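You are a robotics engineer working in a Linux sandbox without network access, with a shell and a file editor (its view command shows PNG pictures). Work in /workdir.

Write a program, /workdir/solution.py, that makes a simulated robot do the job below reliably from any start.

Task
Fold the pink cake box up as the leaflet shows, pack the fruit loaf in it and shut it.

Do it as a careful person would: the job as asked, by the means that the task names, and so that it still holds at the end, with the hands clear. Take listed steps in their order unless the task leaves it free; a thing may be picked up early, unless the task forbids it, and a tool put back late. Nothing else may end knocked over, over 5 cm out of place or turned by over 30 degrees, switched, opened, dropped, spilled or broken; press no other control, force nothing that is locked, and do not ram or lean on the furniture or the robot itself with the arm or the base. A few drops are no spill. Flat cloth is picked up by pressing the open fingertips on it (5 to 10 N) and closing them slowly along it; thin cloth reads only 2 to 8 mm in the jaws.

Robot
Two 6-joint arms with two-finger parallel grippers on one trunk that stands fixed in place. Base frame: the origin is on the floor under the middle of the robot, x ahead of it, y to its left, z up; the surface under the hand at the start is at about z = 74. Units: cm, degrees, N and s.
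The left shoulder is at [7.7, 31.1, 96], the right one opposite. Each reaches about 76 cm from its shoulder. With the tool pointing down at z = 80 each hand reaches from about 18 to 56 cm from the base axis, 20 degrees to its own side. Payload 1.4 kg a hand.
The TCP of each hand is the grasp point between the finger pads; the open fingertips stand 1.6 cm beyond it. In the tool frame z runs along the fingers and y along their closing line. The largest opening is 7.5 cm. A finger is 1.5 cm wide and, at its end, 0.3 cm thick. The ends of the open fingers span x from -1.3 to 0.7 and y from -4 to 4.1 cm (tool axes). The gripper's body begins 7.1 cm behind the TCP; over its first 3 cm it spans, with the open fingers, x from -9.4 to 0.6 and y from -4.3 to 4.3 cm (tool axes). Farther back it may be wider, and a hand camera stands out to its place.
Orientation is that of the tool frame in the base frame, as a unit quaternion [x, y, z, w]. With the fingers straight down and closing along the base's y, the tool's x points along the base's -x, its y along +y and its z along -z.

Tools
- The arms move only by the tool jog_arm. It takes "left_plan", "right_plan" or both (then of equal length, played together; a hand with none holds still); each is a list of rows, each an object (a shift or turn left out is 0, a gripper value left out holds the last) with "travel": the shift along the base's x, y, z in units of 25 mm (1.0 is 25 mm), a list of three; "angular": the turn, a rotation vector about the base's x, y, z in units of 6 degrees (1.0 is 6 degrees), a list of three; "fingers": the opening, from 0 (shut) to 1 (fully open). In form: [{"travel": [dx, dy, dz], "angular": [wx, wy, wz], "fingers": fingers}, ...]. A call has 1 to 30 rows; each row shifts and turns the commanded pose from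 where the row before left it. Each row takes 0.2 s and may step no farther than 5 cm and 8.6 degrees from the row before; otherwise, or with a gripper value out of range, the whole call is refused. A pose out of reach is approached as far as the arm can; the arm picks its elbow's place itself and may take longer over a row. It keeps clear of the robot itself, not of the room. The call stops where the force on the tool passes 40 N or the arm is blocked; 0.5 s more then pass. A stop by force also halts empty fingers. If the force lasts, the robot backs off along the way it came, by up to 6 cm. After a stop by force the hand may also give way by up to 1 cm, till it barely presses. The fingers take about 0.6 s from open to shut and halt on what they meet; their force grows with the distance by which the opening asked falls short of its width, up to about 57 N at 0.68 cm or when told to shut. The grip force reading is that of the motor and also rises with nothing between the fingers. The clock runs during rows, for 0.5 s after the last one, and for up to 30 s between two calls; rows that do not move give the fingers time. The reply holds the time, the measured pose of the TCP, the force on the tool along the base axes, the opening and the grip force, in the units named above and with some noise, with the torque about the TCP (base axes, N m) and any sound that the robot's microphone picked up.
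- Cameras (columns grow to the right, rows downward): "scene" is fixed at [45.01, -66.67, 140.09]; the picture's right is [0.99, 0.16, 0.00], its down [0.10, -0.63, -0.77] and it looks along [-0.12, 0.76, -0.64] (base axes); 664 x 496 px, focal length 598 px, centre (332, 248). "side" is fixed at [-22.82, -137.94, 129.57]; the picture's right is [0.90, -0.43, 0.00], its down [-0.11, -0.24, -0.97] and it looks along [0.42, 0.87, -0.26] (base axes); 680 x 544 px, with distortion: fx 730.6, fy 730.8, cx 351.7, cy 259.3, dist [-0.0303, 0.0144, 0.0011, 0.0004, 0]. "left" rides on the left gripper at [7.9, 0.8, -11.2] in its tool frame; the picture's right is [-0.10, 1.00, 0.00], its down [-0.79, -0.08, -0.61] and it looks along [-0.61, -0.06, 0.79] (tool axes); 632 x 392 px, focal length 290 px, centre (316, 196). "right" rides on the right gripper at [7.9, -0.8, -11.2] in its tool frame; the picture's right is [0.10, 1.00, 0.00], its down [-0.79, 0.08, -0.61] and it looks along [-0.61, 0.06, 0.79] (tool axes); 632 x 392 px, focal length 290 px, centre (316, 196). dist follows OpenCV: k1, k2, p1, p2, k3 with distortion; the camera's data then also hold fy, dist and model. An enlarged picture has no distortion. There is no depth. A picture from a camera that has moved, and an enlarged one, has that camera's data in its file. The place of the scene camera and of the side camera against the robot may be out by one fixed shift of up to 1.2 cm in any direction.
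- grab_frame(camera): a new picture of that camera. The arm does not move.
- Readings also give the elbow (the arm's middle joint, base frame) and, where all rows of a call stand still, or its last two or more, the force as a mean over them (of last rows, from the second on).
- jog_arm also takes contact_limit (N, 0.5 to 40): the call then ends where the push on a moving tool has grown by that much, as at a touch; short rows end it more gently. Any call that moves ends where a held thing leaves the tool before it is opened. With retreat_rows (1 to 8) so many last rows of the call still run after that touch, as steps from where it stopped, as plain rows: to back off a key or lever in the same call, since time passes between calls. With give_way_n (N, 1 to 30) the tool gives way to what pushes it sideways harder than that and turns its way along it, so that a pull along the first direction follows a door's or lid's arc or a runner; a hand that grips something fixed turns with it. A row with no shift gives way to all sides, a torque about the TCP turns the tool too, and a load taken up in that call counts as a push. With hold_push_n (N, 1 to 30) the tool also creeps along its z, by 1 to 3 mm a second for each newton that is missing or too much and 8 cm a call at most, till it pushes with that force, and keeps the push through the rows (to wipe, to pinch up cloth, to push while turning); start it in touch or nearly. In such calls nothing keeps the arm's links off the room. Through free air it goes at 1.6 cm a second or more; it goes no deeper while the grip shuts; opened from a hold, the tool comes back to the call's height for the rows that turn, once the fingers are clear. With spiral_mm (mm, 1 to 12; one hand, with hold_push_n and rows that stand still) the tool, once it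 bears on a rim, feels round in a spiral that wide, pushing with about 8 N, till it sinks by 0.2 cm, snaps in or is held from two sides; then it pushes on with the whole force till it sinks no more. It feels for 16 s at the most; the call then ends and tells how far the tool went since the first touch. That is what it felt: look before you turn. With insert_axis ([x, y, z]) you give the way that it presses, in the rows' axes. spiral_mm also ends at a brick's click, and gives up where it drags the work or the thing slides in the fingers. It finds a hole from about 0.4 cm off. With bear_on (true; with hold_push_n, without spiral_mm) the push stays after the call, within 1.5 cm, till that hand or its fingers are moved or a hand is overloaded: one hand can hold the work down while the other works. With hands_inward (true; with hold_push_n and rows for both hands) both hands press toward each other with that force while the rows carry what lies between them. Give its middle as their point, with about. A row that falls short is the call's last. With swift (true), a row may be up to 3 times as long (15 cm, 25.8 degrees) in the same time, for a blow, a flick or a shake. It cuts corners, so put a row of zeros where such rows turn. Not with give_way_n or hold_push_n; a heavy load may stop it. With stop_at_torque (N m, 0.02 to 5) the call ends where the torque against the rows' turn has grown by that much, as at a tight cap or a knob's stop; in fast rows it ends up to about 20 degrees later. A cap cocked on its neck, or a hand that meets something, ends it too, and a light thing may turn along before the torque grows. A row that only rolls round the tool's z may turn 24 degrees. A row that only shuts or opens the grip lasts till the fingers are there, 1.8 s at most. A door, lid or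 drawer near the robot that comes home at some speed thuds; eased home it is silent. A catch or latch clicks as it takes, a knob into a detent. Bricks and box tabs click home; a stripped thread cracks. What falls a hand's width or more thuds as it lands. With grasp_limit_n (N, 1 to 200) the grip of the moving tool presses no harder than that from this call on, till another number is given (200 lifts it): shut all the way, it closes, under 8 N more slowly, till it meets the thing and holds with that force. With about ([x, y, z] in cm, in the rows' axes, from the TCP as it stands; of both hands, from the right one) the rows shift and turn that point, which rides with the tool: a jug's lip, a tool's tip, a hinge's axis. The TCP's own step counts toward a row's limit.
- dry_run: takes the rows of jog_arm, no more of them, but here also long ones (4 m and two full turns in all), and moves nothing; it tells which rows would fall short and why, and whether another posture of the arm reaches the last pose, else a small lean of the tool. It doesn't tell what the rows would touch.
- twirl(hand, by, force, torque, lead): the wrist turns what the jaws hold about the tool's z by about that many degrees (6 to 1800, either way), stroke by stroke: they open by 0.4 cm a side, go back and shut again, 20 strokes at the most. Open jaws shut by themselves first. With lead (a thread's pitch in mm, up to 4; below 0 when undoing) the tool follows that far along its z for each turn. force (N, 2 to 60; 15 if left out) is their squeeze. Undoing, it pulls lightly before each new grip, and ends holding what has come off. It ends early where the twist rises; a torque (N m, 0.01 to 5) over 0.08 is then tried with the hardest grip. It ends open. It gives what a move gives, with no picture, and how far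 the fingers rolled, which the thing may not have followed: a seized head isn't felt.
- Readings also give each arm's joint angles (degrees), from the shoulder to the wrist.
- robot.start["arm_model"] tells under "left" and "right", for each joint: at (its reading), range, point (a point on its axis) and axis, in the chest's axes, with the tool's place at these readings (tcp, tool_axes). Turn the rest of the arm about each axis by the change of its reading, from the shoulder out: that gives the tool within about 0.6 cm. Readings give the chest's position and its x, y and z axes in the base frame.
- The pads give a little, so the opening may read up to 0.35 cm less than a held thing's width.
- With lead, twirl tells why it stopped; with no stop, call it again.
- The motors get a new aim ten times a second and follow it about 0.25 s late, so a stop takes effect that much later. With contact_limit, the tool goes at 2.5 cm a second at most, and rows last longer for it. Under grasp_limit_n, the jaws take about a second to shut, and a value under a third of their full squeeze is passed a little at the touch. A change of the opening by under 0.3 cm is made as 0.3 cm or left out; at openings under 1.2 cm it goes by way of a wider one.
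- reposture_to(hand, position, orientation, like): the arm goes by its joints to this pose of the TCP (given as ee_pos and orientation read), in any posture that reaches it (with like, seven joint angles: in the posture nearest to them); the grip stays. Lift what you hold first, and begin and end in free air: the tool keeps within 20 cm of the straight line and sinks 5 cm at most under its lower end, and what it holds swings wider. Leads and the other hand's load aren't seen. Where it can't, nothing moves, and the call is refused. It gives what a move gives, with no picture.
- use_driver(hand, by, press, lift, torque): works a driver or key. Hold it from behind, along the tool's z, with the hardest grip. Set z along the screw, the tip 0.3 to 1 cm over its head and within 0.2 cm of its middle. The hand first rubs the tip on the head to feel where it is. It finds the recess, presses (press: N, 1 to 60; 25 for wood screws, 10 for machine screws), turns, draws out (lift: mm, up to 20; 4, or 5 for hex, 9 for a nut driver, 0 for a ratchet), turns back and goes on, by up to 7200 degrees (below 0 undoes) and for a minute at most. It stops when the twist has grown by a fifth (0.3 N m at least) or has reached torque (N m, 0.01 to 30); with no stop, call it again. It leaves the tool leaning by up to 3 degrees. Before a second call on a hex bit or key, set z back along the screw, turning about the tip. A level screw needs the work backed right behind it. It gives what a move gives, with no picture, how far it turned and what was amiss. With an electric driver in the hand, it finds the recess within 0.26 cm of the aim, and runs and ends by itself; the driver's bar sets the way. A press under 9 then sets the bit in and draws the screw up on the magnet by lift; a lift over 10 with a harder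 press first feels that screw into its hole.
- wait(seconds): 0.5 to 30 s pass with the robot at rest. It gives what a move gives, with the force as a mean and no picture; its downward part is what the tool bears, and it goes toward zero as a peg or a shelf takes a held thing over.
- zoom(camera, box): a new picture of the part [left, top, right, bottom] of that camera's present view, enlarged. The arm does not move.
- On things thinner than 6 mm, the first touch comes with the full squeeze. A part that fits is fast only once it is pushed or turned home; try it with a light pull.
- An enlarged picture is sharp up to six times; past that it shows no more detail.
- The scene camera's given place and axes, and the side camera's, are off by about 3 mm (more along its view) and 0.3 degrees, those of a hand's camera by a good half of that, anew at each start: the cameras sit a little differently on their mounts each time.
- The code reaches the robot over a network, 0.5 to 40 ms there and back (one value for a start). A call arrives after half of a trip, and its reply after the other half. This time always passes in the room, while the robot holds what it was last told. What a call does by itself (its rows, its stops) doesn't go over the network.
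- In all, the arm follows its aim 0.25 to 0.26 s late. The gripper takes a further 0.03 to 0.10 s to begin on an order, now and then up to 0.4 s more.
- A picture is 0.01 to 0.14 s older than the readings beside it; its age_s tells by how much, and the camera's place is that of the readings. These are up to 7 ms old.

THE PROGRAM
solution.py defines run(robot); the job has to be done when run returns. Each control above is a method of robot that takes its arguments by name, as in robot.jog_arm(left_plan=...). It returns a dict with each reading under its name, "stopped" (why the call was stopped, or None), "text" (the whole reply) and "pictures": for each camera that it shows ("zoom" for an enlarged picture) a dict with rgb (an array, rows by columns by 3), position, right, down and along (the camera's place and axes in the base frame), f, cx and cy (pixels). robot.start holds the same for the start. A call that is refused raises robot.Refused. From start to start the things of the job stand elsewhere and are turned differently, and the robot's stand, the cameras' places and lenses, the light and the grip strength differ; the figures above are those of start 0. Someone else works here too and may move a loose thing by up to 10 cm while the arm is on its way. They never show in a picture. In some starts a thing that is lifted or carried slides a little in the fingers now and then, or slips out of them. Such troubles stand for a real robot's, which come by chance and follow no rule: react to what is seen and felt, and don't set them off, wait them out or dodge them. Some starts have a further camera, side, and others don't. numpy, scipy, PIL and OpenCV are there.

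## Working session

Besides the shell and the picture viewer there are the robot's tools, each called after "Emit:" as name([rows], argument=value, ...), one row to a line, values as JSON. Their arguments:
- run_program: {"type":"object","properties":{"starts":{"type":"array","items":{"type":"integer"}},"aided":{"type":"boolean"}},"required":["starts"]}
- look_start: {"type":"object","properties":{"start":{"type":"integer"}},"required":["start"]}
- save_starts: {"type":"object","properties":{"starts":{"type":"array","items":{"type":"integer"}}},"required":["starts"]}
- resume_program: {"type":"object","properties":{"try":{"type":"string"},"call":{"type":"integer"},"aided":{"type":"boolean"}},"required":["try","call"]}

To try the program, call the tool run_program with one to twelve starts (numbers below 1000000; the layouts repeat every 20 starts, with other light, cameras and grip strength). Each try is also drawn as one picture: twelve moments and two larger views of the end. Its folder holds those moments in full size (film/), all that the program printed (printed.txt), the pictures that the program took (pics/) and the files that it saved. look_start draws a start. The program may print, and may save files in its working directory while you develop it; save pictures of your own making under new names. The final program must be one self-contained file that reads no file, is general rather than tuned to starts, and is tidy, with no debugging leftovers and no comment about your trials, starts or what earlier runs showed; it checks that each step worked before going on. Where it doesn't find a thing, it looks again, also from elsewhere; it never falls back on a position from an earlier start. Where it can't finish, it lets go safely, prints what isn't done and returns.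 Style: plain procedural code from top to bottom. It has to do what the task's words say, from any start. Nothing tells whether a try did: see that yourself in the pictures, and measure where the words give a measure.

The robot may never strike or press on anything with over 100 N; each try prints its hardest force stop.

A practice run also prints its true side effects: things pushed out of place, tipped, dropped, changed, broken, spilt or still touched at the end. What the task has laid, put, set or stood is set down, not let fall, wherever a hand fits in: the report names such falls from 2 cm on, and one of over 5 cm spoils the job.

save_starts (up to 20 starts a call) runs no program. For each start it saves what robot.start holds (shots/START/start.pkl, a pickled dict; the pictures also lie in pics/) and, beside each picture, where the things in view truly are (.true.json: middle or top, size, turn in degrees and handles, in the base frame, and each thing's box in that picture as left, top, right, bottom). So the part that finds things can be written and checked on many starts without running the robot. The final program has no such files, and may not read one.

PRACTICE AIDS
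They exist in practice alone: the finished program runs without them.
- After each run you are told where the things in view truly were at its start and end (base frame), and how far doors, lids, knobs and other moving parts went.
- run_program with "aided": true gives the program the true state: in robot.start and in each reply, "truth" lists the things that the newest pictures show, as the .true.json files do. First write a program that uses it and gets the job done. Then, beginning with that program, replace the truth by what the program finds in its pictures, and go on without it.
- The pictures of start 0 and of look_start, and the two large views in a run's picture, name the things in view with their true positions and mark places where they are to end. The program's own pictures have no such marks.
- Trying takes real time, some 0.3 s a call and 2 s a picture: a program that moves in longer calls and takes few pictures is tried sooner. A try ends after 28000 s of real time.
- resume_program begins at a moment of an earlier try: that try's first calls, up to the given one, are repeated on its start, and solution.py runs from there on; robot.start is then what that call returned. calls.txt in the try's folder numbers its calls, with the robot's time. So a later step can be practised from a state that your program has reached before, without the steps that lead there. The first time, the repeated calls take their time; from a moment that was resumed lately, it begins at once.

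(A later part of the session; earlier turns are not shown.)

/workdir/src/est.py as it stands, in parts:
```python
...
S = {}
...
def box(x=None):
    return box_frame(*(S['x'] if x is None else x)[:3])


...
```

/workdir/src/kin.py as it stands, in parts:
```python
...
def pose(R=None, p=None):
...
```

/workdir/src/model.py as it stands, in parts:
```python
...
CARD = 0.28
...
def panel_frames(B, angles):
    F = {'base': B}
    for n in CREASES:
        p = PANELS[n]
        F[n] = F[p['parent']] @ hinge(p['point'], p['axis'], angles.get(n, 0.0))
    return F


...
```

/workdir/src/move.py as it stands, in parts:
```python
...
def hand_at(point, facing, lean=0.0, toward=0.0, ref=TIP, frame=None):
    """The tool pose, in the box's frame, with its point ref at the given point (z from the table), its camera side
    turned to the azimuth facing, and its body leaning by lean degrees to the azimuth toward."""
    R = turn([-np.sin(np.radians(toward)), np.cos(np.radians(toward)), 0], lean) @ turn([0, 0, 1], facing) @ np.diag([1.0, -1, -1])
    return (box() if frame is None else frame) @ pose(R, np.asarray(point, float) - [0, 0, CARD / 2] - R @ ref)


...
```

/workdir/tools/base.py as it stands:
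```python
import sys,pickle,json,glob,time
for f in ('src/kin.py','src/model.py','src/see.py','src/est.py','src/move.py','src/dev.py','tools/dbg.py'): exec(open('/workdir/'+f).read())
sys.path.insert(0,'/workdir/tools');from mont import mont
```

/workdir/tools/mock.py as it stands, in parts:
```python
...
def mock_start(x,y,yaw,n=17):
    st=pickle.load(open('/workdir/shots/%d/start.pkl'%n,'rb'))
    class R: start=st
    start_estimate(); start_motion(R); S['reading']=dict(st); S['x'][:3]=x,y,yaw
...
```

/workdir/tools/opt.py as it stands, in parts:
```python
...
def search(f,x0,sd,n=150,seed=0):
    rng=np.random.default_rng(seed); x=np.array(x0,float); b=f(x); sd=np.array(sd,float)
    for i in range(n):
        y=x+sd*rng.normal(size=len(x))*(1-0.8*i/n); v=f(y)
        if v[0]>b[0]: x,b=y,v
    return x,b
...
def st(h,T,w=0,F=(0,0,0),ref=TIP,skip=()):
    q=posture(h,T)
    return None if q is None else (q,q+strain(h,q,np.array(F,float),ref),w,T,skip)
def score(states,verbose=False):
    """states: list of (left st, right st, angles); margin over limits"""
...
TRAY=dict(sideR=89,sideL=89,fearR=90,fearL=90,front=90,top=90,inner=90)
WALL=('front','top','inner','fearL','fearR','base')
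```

```bash
cd /workdir
cat > /tmp/a.py <<'EOF'
exec(open('/workdir/tools/opt.py').read())
mock_start(40,-4,0)
def wing_pose(s,ang,pitch,r=3.3,y=16.3):
    F=panel_frames(box(),ang)['wingR' if s>0 else 'wingL']
    G=F@pose(np.array([[s,0,0],[0,0,-s],[0,1,0]],float).T,[7.22*s,y,0])
    return hand_at([r,0,CARD/2],180,pitch,0,frame=G)
def states(x,s,A):
    S['x'][:3]=x[:3]
    r=st('right',hand_at([-2.6,-4.8,3.9],180),0.9,skip=WALL)
    out=[]; e='wingR' if s>0 else 'wingL'
    for a in A:
        ang=dict(TRAY,bearL=90,bearR=90,back=x[3],lid=5); ang[e]=a
        out.append((st('left',wing_pose(s,ang,x[4]),0.2,skip=(e,'flap')),r,ang))
    return out
s=int(sys.argv[1])
for b in (55,70):
  for yaw in (0,15,30,45):
    for xy in ((38,-4),(42,-2)):
        x=(*xy,yaw,b,10)
        A=[a for a in range(0,175,10) if states(x,s,[a])[0][0] is not None]
        print(s,x,(A[0],A[-1],len(A)) if A else None,score(states(x,s,[max(A[0],20),60,90,120,min(A[-1],160)])) if A else '')
EOF
for y in 1 -1; do python3 /tmp/a.py $y > /tmp/a$y.txt & done; wait; cat /tmp/a1.txt /tmp/a-1.txt | sed 's/np.float64//g'
```

```text
1 (38, -4, 0, 55, 10) (0, 150, 13) (-11, 'reach [0]')
1 (42, -2, 0, 55, 10) (70, 140, 8) (-11, 'reach [1]')
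1 (38, -4, 15, 55, 10) (0, 170, 18) ((-3.259225901484225), 'arms rwrist/hand')
1 (42, -2, 15, 55, 10) (0, 160, 17) ((-3.227719347482136), 'arms rwrist/hand')
1 (38, -4, 30, 55, 10) (0, 170, 18) ((-2.3385010129311263), 'arms rwrist/hand')
1 (42, -2, 30, 55, 10) (0, 170, 18) ((-2.3038163621896084), 'arms rwrist/hand')
1 (38, -4, 45, 55, 10) (0, 170, 18) ((-1.5230045267533825), 'arms rneck/hand')
1 (42, -2, 45, 55, 10) (0, 170, 18) ((-1.5152971948054414), 'arms rneck/hand')
1 (38, -4, 0, 70, 10) (90, 150, 7) (-11, 'reach [1]')
1 (42, -2, 0, 70, 10) (100, 150, 6) (-12, 'reach [1, 2]')
1 (38, -4, 15, 70, 10) (0, 170, 16) ((-8.334138288398142), 'arms rwrist/hand')
1 (42, -2, 15, 70, 10) (90, 160, 8) (-11, 'reach [1]')
1 (38, -4, 30, 70, 10) (0, 170, 18) ((-7.661269942560008), 'arms lwrist/fore')
1 (42, -2, 30, 70, 10) (0, 170, 18) ((-7.455011617976754), 'arms lwrist/fore')
1 (38, -4, 45, 70, 10) (0, 170, 18) ((-7.977734058621761), 'arms lwrist/fore')
1 (42, -2, 45, 70, 10) (0, 170, 18) ((-7.930103705482436), 'arms lwrist/fore')
-1 (38, -4, 0, 55, 10) (20, 170, 16) ((-1.832208070117467), 'ped l')
-1 (42, -2, 0, 55, 10) (20, 170, 16) ((-0.9290726454944559), 'llid')
-1 (38, -4, 15, 55, 10) (0, 170, 18) ((-2.9932005913160964), 'ped l')
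-1 (42, -2, 15, 55, 10) (0, 170, 18) ((-1.6020471665080258), 'ped l')
-1 (38, -4, 30, 55, 10) (0, 170, 18) ((-3.144233102803412), 'ped l')
-1 (42, -2, 30, 55, 10) (0, 170, 18) ((-1.838501041098482), 'ped l')
-1 (38, -4, 45, 55, 10) (0, 170, 18) ((-2.9810519467213226), 'ped l')
-1 (42, -2, 45, 55, 10) (0, 170, 18) ((-3.488043897559664), 'arms lwrist/fore')
-1 (38, -4, 0, 70, 10) (10, 170, 17) ((-6.819898018582738), 'arms lwrist/fore')
-1 (42, -2, 0, 70, 10) (20, 170, 16) ((-6.574052467491337), 'arms lwrist/fore')
-1 (38, -4, 15, 70, 10) (0, 170, 18) ((-7.259384413188564), 'arms lwrist/fore')
-1 (42, -2, 15, 70, 10) (0, 170, 18) ((-7.167047680888557), 'arms lwrist/fore')
-1 (38, -4, 30, 70, 10) (0, 170, 18) ((-7.883730946576356), 'arms lwrist/fore')
-1 (42, -2, 30, 70, 10) (0, 170, 18) ((-8.568502281743548), 'arms lwrist/fore')
-1 (38, -4, 45, 70, 10) (0, 170, 18) ((-9.510111307823147), 'arms lwrist/fore')
-1 (42, -2, 45, 70, 10) (0, 170, 18) ((-10.55101166845982), 'arms lwrist/fore')
```

```bash
cd /workdir; python3 - <<'EOF'
s=open('/tmp/a.py').read()
s=s[:s.index("s=int(sys.argv[1])")].replace("skip=(e,'flap')","skip=(e,'flap','lid')")
s+="""
def f(x,v=False):
    if x[3]<float(sys.argv[1]) or not 0<x[4]<30: return (-50,'')
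    return score(states(x,1,[10,60,110,160])+states(x,-1,[10,60,110,160]),v)
x,b=search(f,[43,-3,22,float(sys.argv[1])+3,10],[1.5,2,6,3,5],70)
print(x,b); f(x,True)
"""
open('/tmp/b.py','w').write(s)
EOF
for y in 32 42; do python3 /tmp/b.py $y > /tmp/a$y.txt & done; wait; cat /tmp/a32.txt /tmp/a42.txt | sed 's/np.float64//g'
```

```text
[ 45.38 -12.17  11.61  32.39   2.67] ((1.05984323751019), 'lj6')
[('lj6', 1.1), ('ped l', 1.1), ('lj3', 2.3), ('lwingR', 3.9), ('lwingL', 3.9), ('rsideR', 5.5), ('arms rwrist/hand', 6.2)]
[ 47.15 -10.1   17.06  43.51   4.72] ((1.763460334935722), 'ped l')
[('ped l', 1.8), ('lj6', 1.9), ('arms rwrist/hand', 2.2), ('hands u+1/rail', 3.0), ('lwingR', 3.9), ('lwingL', 3.9), ('rsideR', 5.5)]
```

```bash
cd /workdir && ls -la && ls src tools runs | head -120 && wc -l src/*.py
```

```text
total 104
drwxr-xr-x 10 agent agent  4096 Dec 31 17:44 .
drwxr-xr-x 22 root  root   4096 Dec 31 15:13 ..
drwxr-xr-x  2 agent agent  4096 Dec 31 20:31 __pycache__
-rwxr-xr-x  1 agent agent   165 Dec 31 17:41 mk.sh
drwxr-xr-x  2 agent agent  4096 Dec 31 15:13 pics
drwxr-xr-x 52 agent agent  4096 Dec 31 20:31 runs
drwxr-xr-x 22 agent agent  4096 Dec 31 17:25 shots
-rwxr-xr-x  1 agent agent   233 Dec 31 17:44 show.sh
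-rw-r--r--  1 agent agent 48561 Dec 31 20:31 solution.py
drwxr-xr-x  2 agent agent  4096 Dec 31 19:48 src
drwxr-xr-x  3 agent agent  4096 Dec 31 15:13 start0
drwxr-xr-x  2 agent agent  4096 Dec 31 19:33 tools
drwxr-xr-x  2 agent agent  4096 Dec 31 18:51 v
runs:
002_start6
003_start2
004_start0
005_start7
006_start17
007_start17
008_start17
009_start17
010_start17
011_start17
012_start17
013_start17
014_start17
015_start17
016_start17
017_start17
018_start17
019_start17
020_start17
021_start17
022_start17
023_start17
024_start17
025_start17
026_start17
027_start17
028_start10
028_start14
028_start3
029_start17
030_start9
031_start9
032_start17
033_start17
034_start17
035_start17
036_start17
037_start17
038_start17
039_start17
040_start17
041_start17
042_start17
043_start17
044_start17
045_start17
046_start17
047_start17
048_start17
049_start17

src:
dev.py
est.py
exp1.py
exp2.py
exp3.py
kin.py
model.py
move.py
see.py
task.py

tools:
base.py
bound.pkl
dbg.py
gap.py
m.py
mock.py
mont.py
opt.py
rect.py
selfc.py
selfc2.py
   77 src/dev.py
  181 src/est.py
   24 src/exp1.py
   49 src/exp2.py
   15 src/exp3.py
   77 src/kin.py
   93 src/model.py
  206 src/move.py
  103 src/see.py
  279 src/task.py
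 1104 total
```

```bash
cd /workdir && cat src/task.py
```

```text
# ---------------------------------------------------------------- folding

DOWN = np.array([0.0, 0.0, -1.0])


def other(hand):
    return HANDS[hand == 'left']


def sided(s, point, facing, lean=0.0, toward=0.0, **options):
    """hand_at for the box's right side (s = 1), or its mirror image for the left (s = -1)."""
    if s < 0:
        point, facing, toward = np.array(point, float) * [-1, 1, 1], 180 - facing, 180 - toward
    return hand_at(point, facing, lean, toward, **options)


def pad(T, width, outward):
    """The inner face of that fingertip which lies in the given direction."""
    return TIP + [0, np.sign(T[:3, 1] @ outward) * width / 2, 0]


def cos(deg):
    return np.cos(np.radians(deg))


def sin(deg):
    return np.sin(np.radians(deg))


def press(hand, T, force=22.0):
    """Holds the card down with the shut fingertips."""
    move({hand: raised(T, 0.6)}, 6, free=True)
    move({hand: [T, T]}, 3, push={hand: [0 * DOWN, force * DOWN]})


def let_go(hand, dz=3.0):
    T = S['aim'][hand]
    move({hand: [T, raised(T, dz)]}, 8)
    loosen((0.3, 1))


def lift_edge(hand, E, length, facing, width=4.0, force=14.0, lean=12.0):
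    """Breaks a flat panel's crease: a pad bears on its cut edge and carries it up, while the other hand holds the card down.
    The frame E lies on the crease, its x along the panel. The hand starts over the table beyond the edge."""
    out, holder = E[:3, 0], other(hand)
    ref = pad(hand_at([0, 0, 0], facing, frame=E), width, out)
    held = S['push'][holder]

    def at(x, z):
        return hand_at([x, 0, z], facing, lean, 0, ref, E)
    move({hand: [at(length + 0.65, 0)] * 2}, 3, push={hand: [0 * DOWN, 4 * DOWN]}, ref=ref)
    say('down', hand)
    move({hand: at(length, 0), holder: S['aim'][holder]}, 1, push={hand: 3 * DOWN - force * out, holder: held + force / 3 * out}, ref=ref)
    say('in', hand)
    path, forces = [], []
    for a in np.linspace(0, 66, 12)[1:]:
        along, normal = cos(a) * out - sin(a) * DOWN, -sin(a) * out - cos(a) * DOWN
        path.append(at(length * cos(a) + 0.1 * sin(a), CARD / 2 + length * sin(a) - 0.1 * cos(a)))
        forces.append(-force * np.interp(a, [24, 66], [1, 0.6]) * along + 3 * min(1, a / 14) * normal)
    move({hand: path}, 1.5, push={hand: forces}, ref=ref)
    say('up', hand)
    move({hand: at(length, length), holder: S['aim'][holder]}, push={holder: held}, ref=ref)
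    say('off', hand)


def edge_start(E, length, facing, width=4.0, lean=12.0, z=2.0):
    return hand_at([length + 0.65, 0, z], facing, lean, 0, pad(hand_at([0, 0, 0], facing, frame=E), width, E[:3, 0]), E)


def crease_frame(x, y, azimuth):
    return box() @ pose(turn([0, 0, 1], azimuth), [x, y, 0])


def wrap(deg):
    return (deg + 180) % 360 - 180


def over(x, y, z, facing=180.0, lean=0.0, toward=0.0):
    """hand_at in the base frame."""
    return hand_at([x, y, z], facing, lean, toward, frame=pose(p=[0, 0, TABLE + CARD / 2]))


def slide(tracks, force=13.0):
    """Presses shut fingertips on the card and drags it: {hand: points on the table}."""
    travel({h: over(*t[0], 2) for h, t in tracks.items()}, 5, width={h: 0 for h in tracks})
    move({h: [over(*t[0], CARD)] * 2 for h, t in tracks.items()}, 3, push={h: [0 * DOWN, force * DOWN] for h in tracks})
    paths, pushes = {}, {}
    for h, t in tracks.items():
        d = np.diff(t, axis=0)
        pull = np.c_[0.56 * d / np.maximum(np.linalg.norm(d, axis=1), 0.05)[:, None], -np.ones(len(d))] * force
        paths[h], pushes[h] = [over(*p, CARD) for p in t], np.vstack([pull[0], pull])
    move(paths, 7, push=pushes)
    move({h: [S['aim'][h], S['aim'][h], raised(S['aim'][h], 4)] for h in tracks}, 8, push={h: [force / 2 * DOWN, 0 * DOWN, 0 * DOWN] for h in tracks})


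def place_blank(goal):
    """Drags the flat blank to where both hands can work on it, turning it well away from the things around."""
    middle = np.array([0, 3.0, 0])
    for _ in range(10):
        here, yaw = apply(box(), middle)[:2], S['x'][2]
        spin = wrap(goal[2] - yaw)
        there = np.array([38.0, 2.0]) if abs(spin) > 35 else apply(box_frame(*goal), middle)[:2]
        if abs(spin) < 3 and np.linalg.norm(there - here) < 1:
            return
        if here[1] > 9:
            spin, there = 0.0, np.array([38.0, 2.0])
            start = box()[:2, 3]
            travel({'right': over(32, -26, 14)})
            slide({'left': np.linspace(start, start + (there - here) / 0.9, 5)})
        else:
            spin = np.clip(spin, -50, 50)
            lead = np.radians(spin / 0.8)
            centre = box()[:2, 3]
            steps = np.linspace(0, 1, 7)[:, None]
            arm = lambda s: (centre - here) @ [1, 1j] + s * 10.5j * np.exp(-0.5j * lead)
            tracks = {h: here + steps * (there - here) / 0.85 + (arm(s) * np.exp(1j * lead * steps)).view(float)
                      for h, s in zip(HANDS, (1, -1))}
            slide(tracks)
        S['x'][:3] = *(there - turn([0, 0, 1], yaw + spin)[:2, :2] @ middle[:2]), yaw + spin
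        loosen((0.3 + 0.12 * np.linalg.norm(there - here), 2 + 0.2 * abs(spin) + 0.4 * np.linalg.norm(there - here)))
        travel({'left': over(box()[0, 3], box()[1, 3] + 12, 16), 'right': over(box()[0, 3], box()[1, 3] - 12, 16)})
        look('left', 'right', reaches=(70, 50, 35, 25, 15, 8, 5, 3, 3)); sync('slid')
    raise Failed('the blank does not come to the working place')


def survey(tag, y=-4.0):
    travel({'right': sided(1, [12, y, 14], -85), 'left': sided(-1, [12, y, 14], -85)})
    views = look('left', 'right', reaches=(25, 15, 8, 5, 3, 3))
    sync(tag)
    if tag == 'front':
        for v in views: keep(tag, v, True)


def fold_side(s):
    name, hand = ('sideR', 'right') if s > 0 else ('sideL', 'left')
    holder = other(hand)
    spot = lambda z: sided(s, [-4, -1, z], -90, 12, 180)
    crease = lambda: crease_frame(7.65 * s, -2, 90 - 90 * s)
    travel({holder: spot(7), hand: edge_start(crease(), 5.3, -90 * s, z=7)}, 8, width={holder: 0, hand: 4})
    look('left', 'right'); sync('hover')
    move({holder: spot(2), hand: edge_start(crease(), 5.3, -90 * s)}, 8, free=True)
    press(holder, spot(0.25))
    lift_edge(hand, crease(), 5.3, -90 * s)
    at = lambda x, z: sided(s, [x, -2.5, z], -90, 40, 0)
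    move({hand: [edge_start(crease(), 6.5, -90 * s, z=4.7), at(15, 4), at(14.5, 0.8)]}, width={hand: [4, 0, 0]}, free=True)
    move({hand: at(11.5, 0.8)}, 5)
    arc = [at(7.65 + 4 * cos(a), CARD / 2 + 4 * sin(a)) for a in np.linspace(20, 158, 11)]
    move({hand: arc}, 7)
    expect(6, **{name: 140}); say('over', hand)
    wait(20)
    move({hand: arc[:4:-1] + [at(10.5, 6.5)]}, 8)
    expect(8, **{name: 84})
    let_go(holder, 6)
    say(name)
    survey(name)


def fold_ear(s, t):
    """Takes an ear by its top and turns it in, past square, as it springs back."""
    name, hand = ('f' if t < 0 else 'b') + ('earR' if s > 0 else 'earL'), 'right' if s > 0 else 'left'
    holder = other(hand)

    def at(a, z=3.4, place=None):
        place = a if place is None else place
        return sided(s, [7.65 - 3.7 * sin(place), t * (4.82 + 3.7 * cos(place)), z], -t * (90 - a), 25, -t * (90 - a))
    first, last = next(a for a in range(30, 70, 3) if all(posture(hand, at(a - 3, z, p)) is not None for z, p in ((8, 0), (3.4, a)))), 150
    spot = lambda z: sided(s, [-3.9, 6.8, z], -112, 13, 175)
    travel({holder: spot(7), hand: at(first, 7.5, 0)}, 8, width={holder: 0, hand: 7.5})
    say('above %d' % first, hand)
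    look('left', 'right'); sync('ear')
    move({holder: spot(2), hand: at(first, 7, 0)}, 8, free=True)
    press(holder, spot(0.25), 16)
    move({hand: at(first, place=0)}, 6, free=True)
    say('round', hand)
    move({hand: at(first)}, 3, width={hand: 1.5})
    grip(4, **{hand: 0})
    expect(4, **{name: first, 'side' + name[-1]: 90}); say('gripped', hand)
    move({hand: [at(a) for a in np.linspace(first, last, 11)[1:]]}, 5)
    expect(4, **{name: last}); say('turned', hand)
    pass
    wait(8)
    move({hand: [at(a) for a in np.linspace(last, 90, 6)[1:]]}, 6)
    grip(**{hand: 2})
    expect(6, **{name: 88})
    move({hand: at(90, 8)}, 8)
    let_go(holder, 6)
    say(name)
    survey(name)


def carry_box(hand, point, facing, stops):
    """Takes the box by the top of a wall and slides it through poses (x, y, yaw) on the table."""
    at = lambda z: hand_at([*point, z], facing)
    travel({hand: at(8), other(hand): over(30, 22 if hand == 'right' else -22, 14)}, 9, width={hand: 3})
    look(hand); sync('carry')
    move({hand: [at(7.5), at(3.8)]}, 6, free=True)
    grip(4, **{hand: 0})
    say('held', hand)
    hold = np.linalg.inv(box()) @ S['aim'][hand]
    stops = np.vstack([S['x'][:3], stops])
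    move({hand: [box_frame(*p) @ hold for a, b in zip(stops, stops[1:]) for p in np.linspace(a, b, 5)[1:]]}, 8, free=True)
    settle(hand)
    S['x'][:3] = stops[-1]
    loosen((0.6, 3))
    grip(**{hand: 3})
    move({hand: at(9)}, 8, free=True)
    say('carried', hand)


def fold_front():
    hand, holder, X = 'right', 'left', -2.6
    spot = lambda z: hand_at([X, 0, z], 180, 20, 100)
    crease = lambda: crease_frame(X, -11.13, -90)
    travel({holder: spot(7), hand: edge_start(crease(), 5.42, -90, z=7)}, 8, width={holder: 0, hand: 4})
    say('above', hand)
    look('left', 'right'); sync('front')
    move({holder: spot(2), hand: edge_start(crease(), 5.42, -90)}, 8, free=True)
    press(holder, spot(0.25), 22)
    lift_edge(hand, crease(), 5.42, -90)

    def at(f, a, r, width=0.0):
        return hand_at([X, -5.15 - 5.75 * cos(f) - r * cos(a), 0.14 + 5.75 * sin(f) + r * sin(a)], 180, 90 - max(a, 58), -90, TIP - [0, width / 2, 0])
    move({hand: [at(0, 30, 9, 4), at(0, 4, 7.5, 4)]}, 8, free=True)
    move({hand: [at(0, 8, 4.2, 4), at(0, 30, 3.6, 4), at(0, 55, 3.3, 3), at(0, 68, 3.2, 1), at(0, 68, 3.2)]}, 4, width={hand: [4, 4, 3, 1, 0]},
         push={hand: 2 * box()[:3, 1]})
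    grip(3, **{hand: 0})
    expect(4, inner=40, top=30); say('gripped', hand)
    move({hand: [at(f, 68, 3.2) for f in np.linspace(0, 72, 7)[1:]]}, 5)
    expect(4, front=72, inner=0, top=0); say('raised', hand); snap('raised', 'side', 'right')
    wait(3)
    move({hand: at(40, 58, 3.2)}, 5)
    grip(**{hand: 3})
    move({hand: [at(40, 58, 7.5), pusher(-18, 8), pusher(-17, 4)]}, width={hand: [3, 0, 0]}, free=True)
    expect(4, front=35, inner=15); say('released', hand); snap('released', 'side', 'right')
    checkpoint('lifted')
    roll_front()


def pusher(y, z, width=0.0, lean=40.0):
    """The pose in which the inner fingertip is at this place before the front wall, the hand leaning outward."""
    return hand_at([-2.6, y, z], 180, lean, -90, TIP + [0, width / 2, 0])


def roll_front():
    hand, holder = 'right', 'left'
    let_go(holder, 1.5)
    spot = lambda z: hand_at([-3, 2.9, z], 180, 35, 95)
    move({holder: spot(1.5)}, 6, free=True)
    press(holder, spot(0.25), 18)
    move({hand: [pusher(-5.15 - r * cos(a), r * sin(a)) for a, r in ((28, 7.8), (50, 7.6), (70, 7.5), (91, 7.5))]}, 6)
    expect(4, front=90, inner=0); say('upright', hand); snap('upright', 'side', 'right')

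    def roll(a, top, r, lean, force):
        y = -5.15 + 0.68 * sin(top) + r * sin(a) - 0.14 * cos(a)
        z = 5.44 + 0.68 * cos(top) + r * cos(a) + 0.14 * sin(a)
        width = (y + 5.3) / cos(lean) + np.interp(a, [90, 135], [1, 0])
        move({hand: pusher(y, z, width, lean)}, 2, width={hand: width}, slips=3,
             push={hand: force * box()[:3, :3] @ [0, max(0, cos(a)), -sin(a)]})
        expect(4, top=top, inner=a - top); say('roll%d' % a, hand)
    for step in ((35, 15, 1.5, 40, 9), (60, 38, 1.5, 35, 11), (90, 65, 1.6, 22, 11)):
        roll(*step)
    snap('level', 'side', 'right')
    checkpoint('level')
    let_go(holder, 1)
    move({holder: [hand_at([-3, 7, 7], 180, 33, 95), hand_at([-3, 16, 10], 180)]}, free=True)
    for step in ((105, 80, 1.7, 14, 11), (120, 88, 1.9, 8, 10), (135, 88, 2.5, 4, 8), (150, 88, 3.2, 0, 8), (165, 80, 3.6, 0, 15)):
        roll(*step)
    snap('inner', 'side', 'right')
    move({hand: pusher(-4.33, 1.85, 0.96, 0)}, 2, width={hand: 0.8}, push={hand: 8 * DOWN}, slips=3)
    say('home', hand)
    grip(6, **{hand: 0}, slips=3)
    say('squeezed', hand)
    snap('squeezed', 'side', 'right')
    checkpoint('squeezed')
    grip(4, **{hand: 2.5})
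    say('opened', hand)
    snap('end', 'side', 'right')
```

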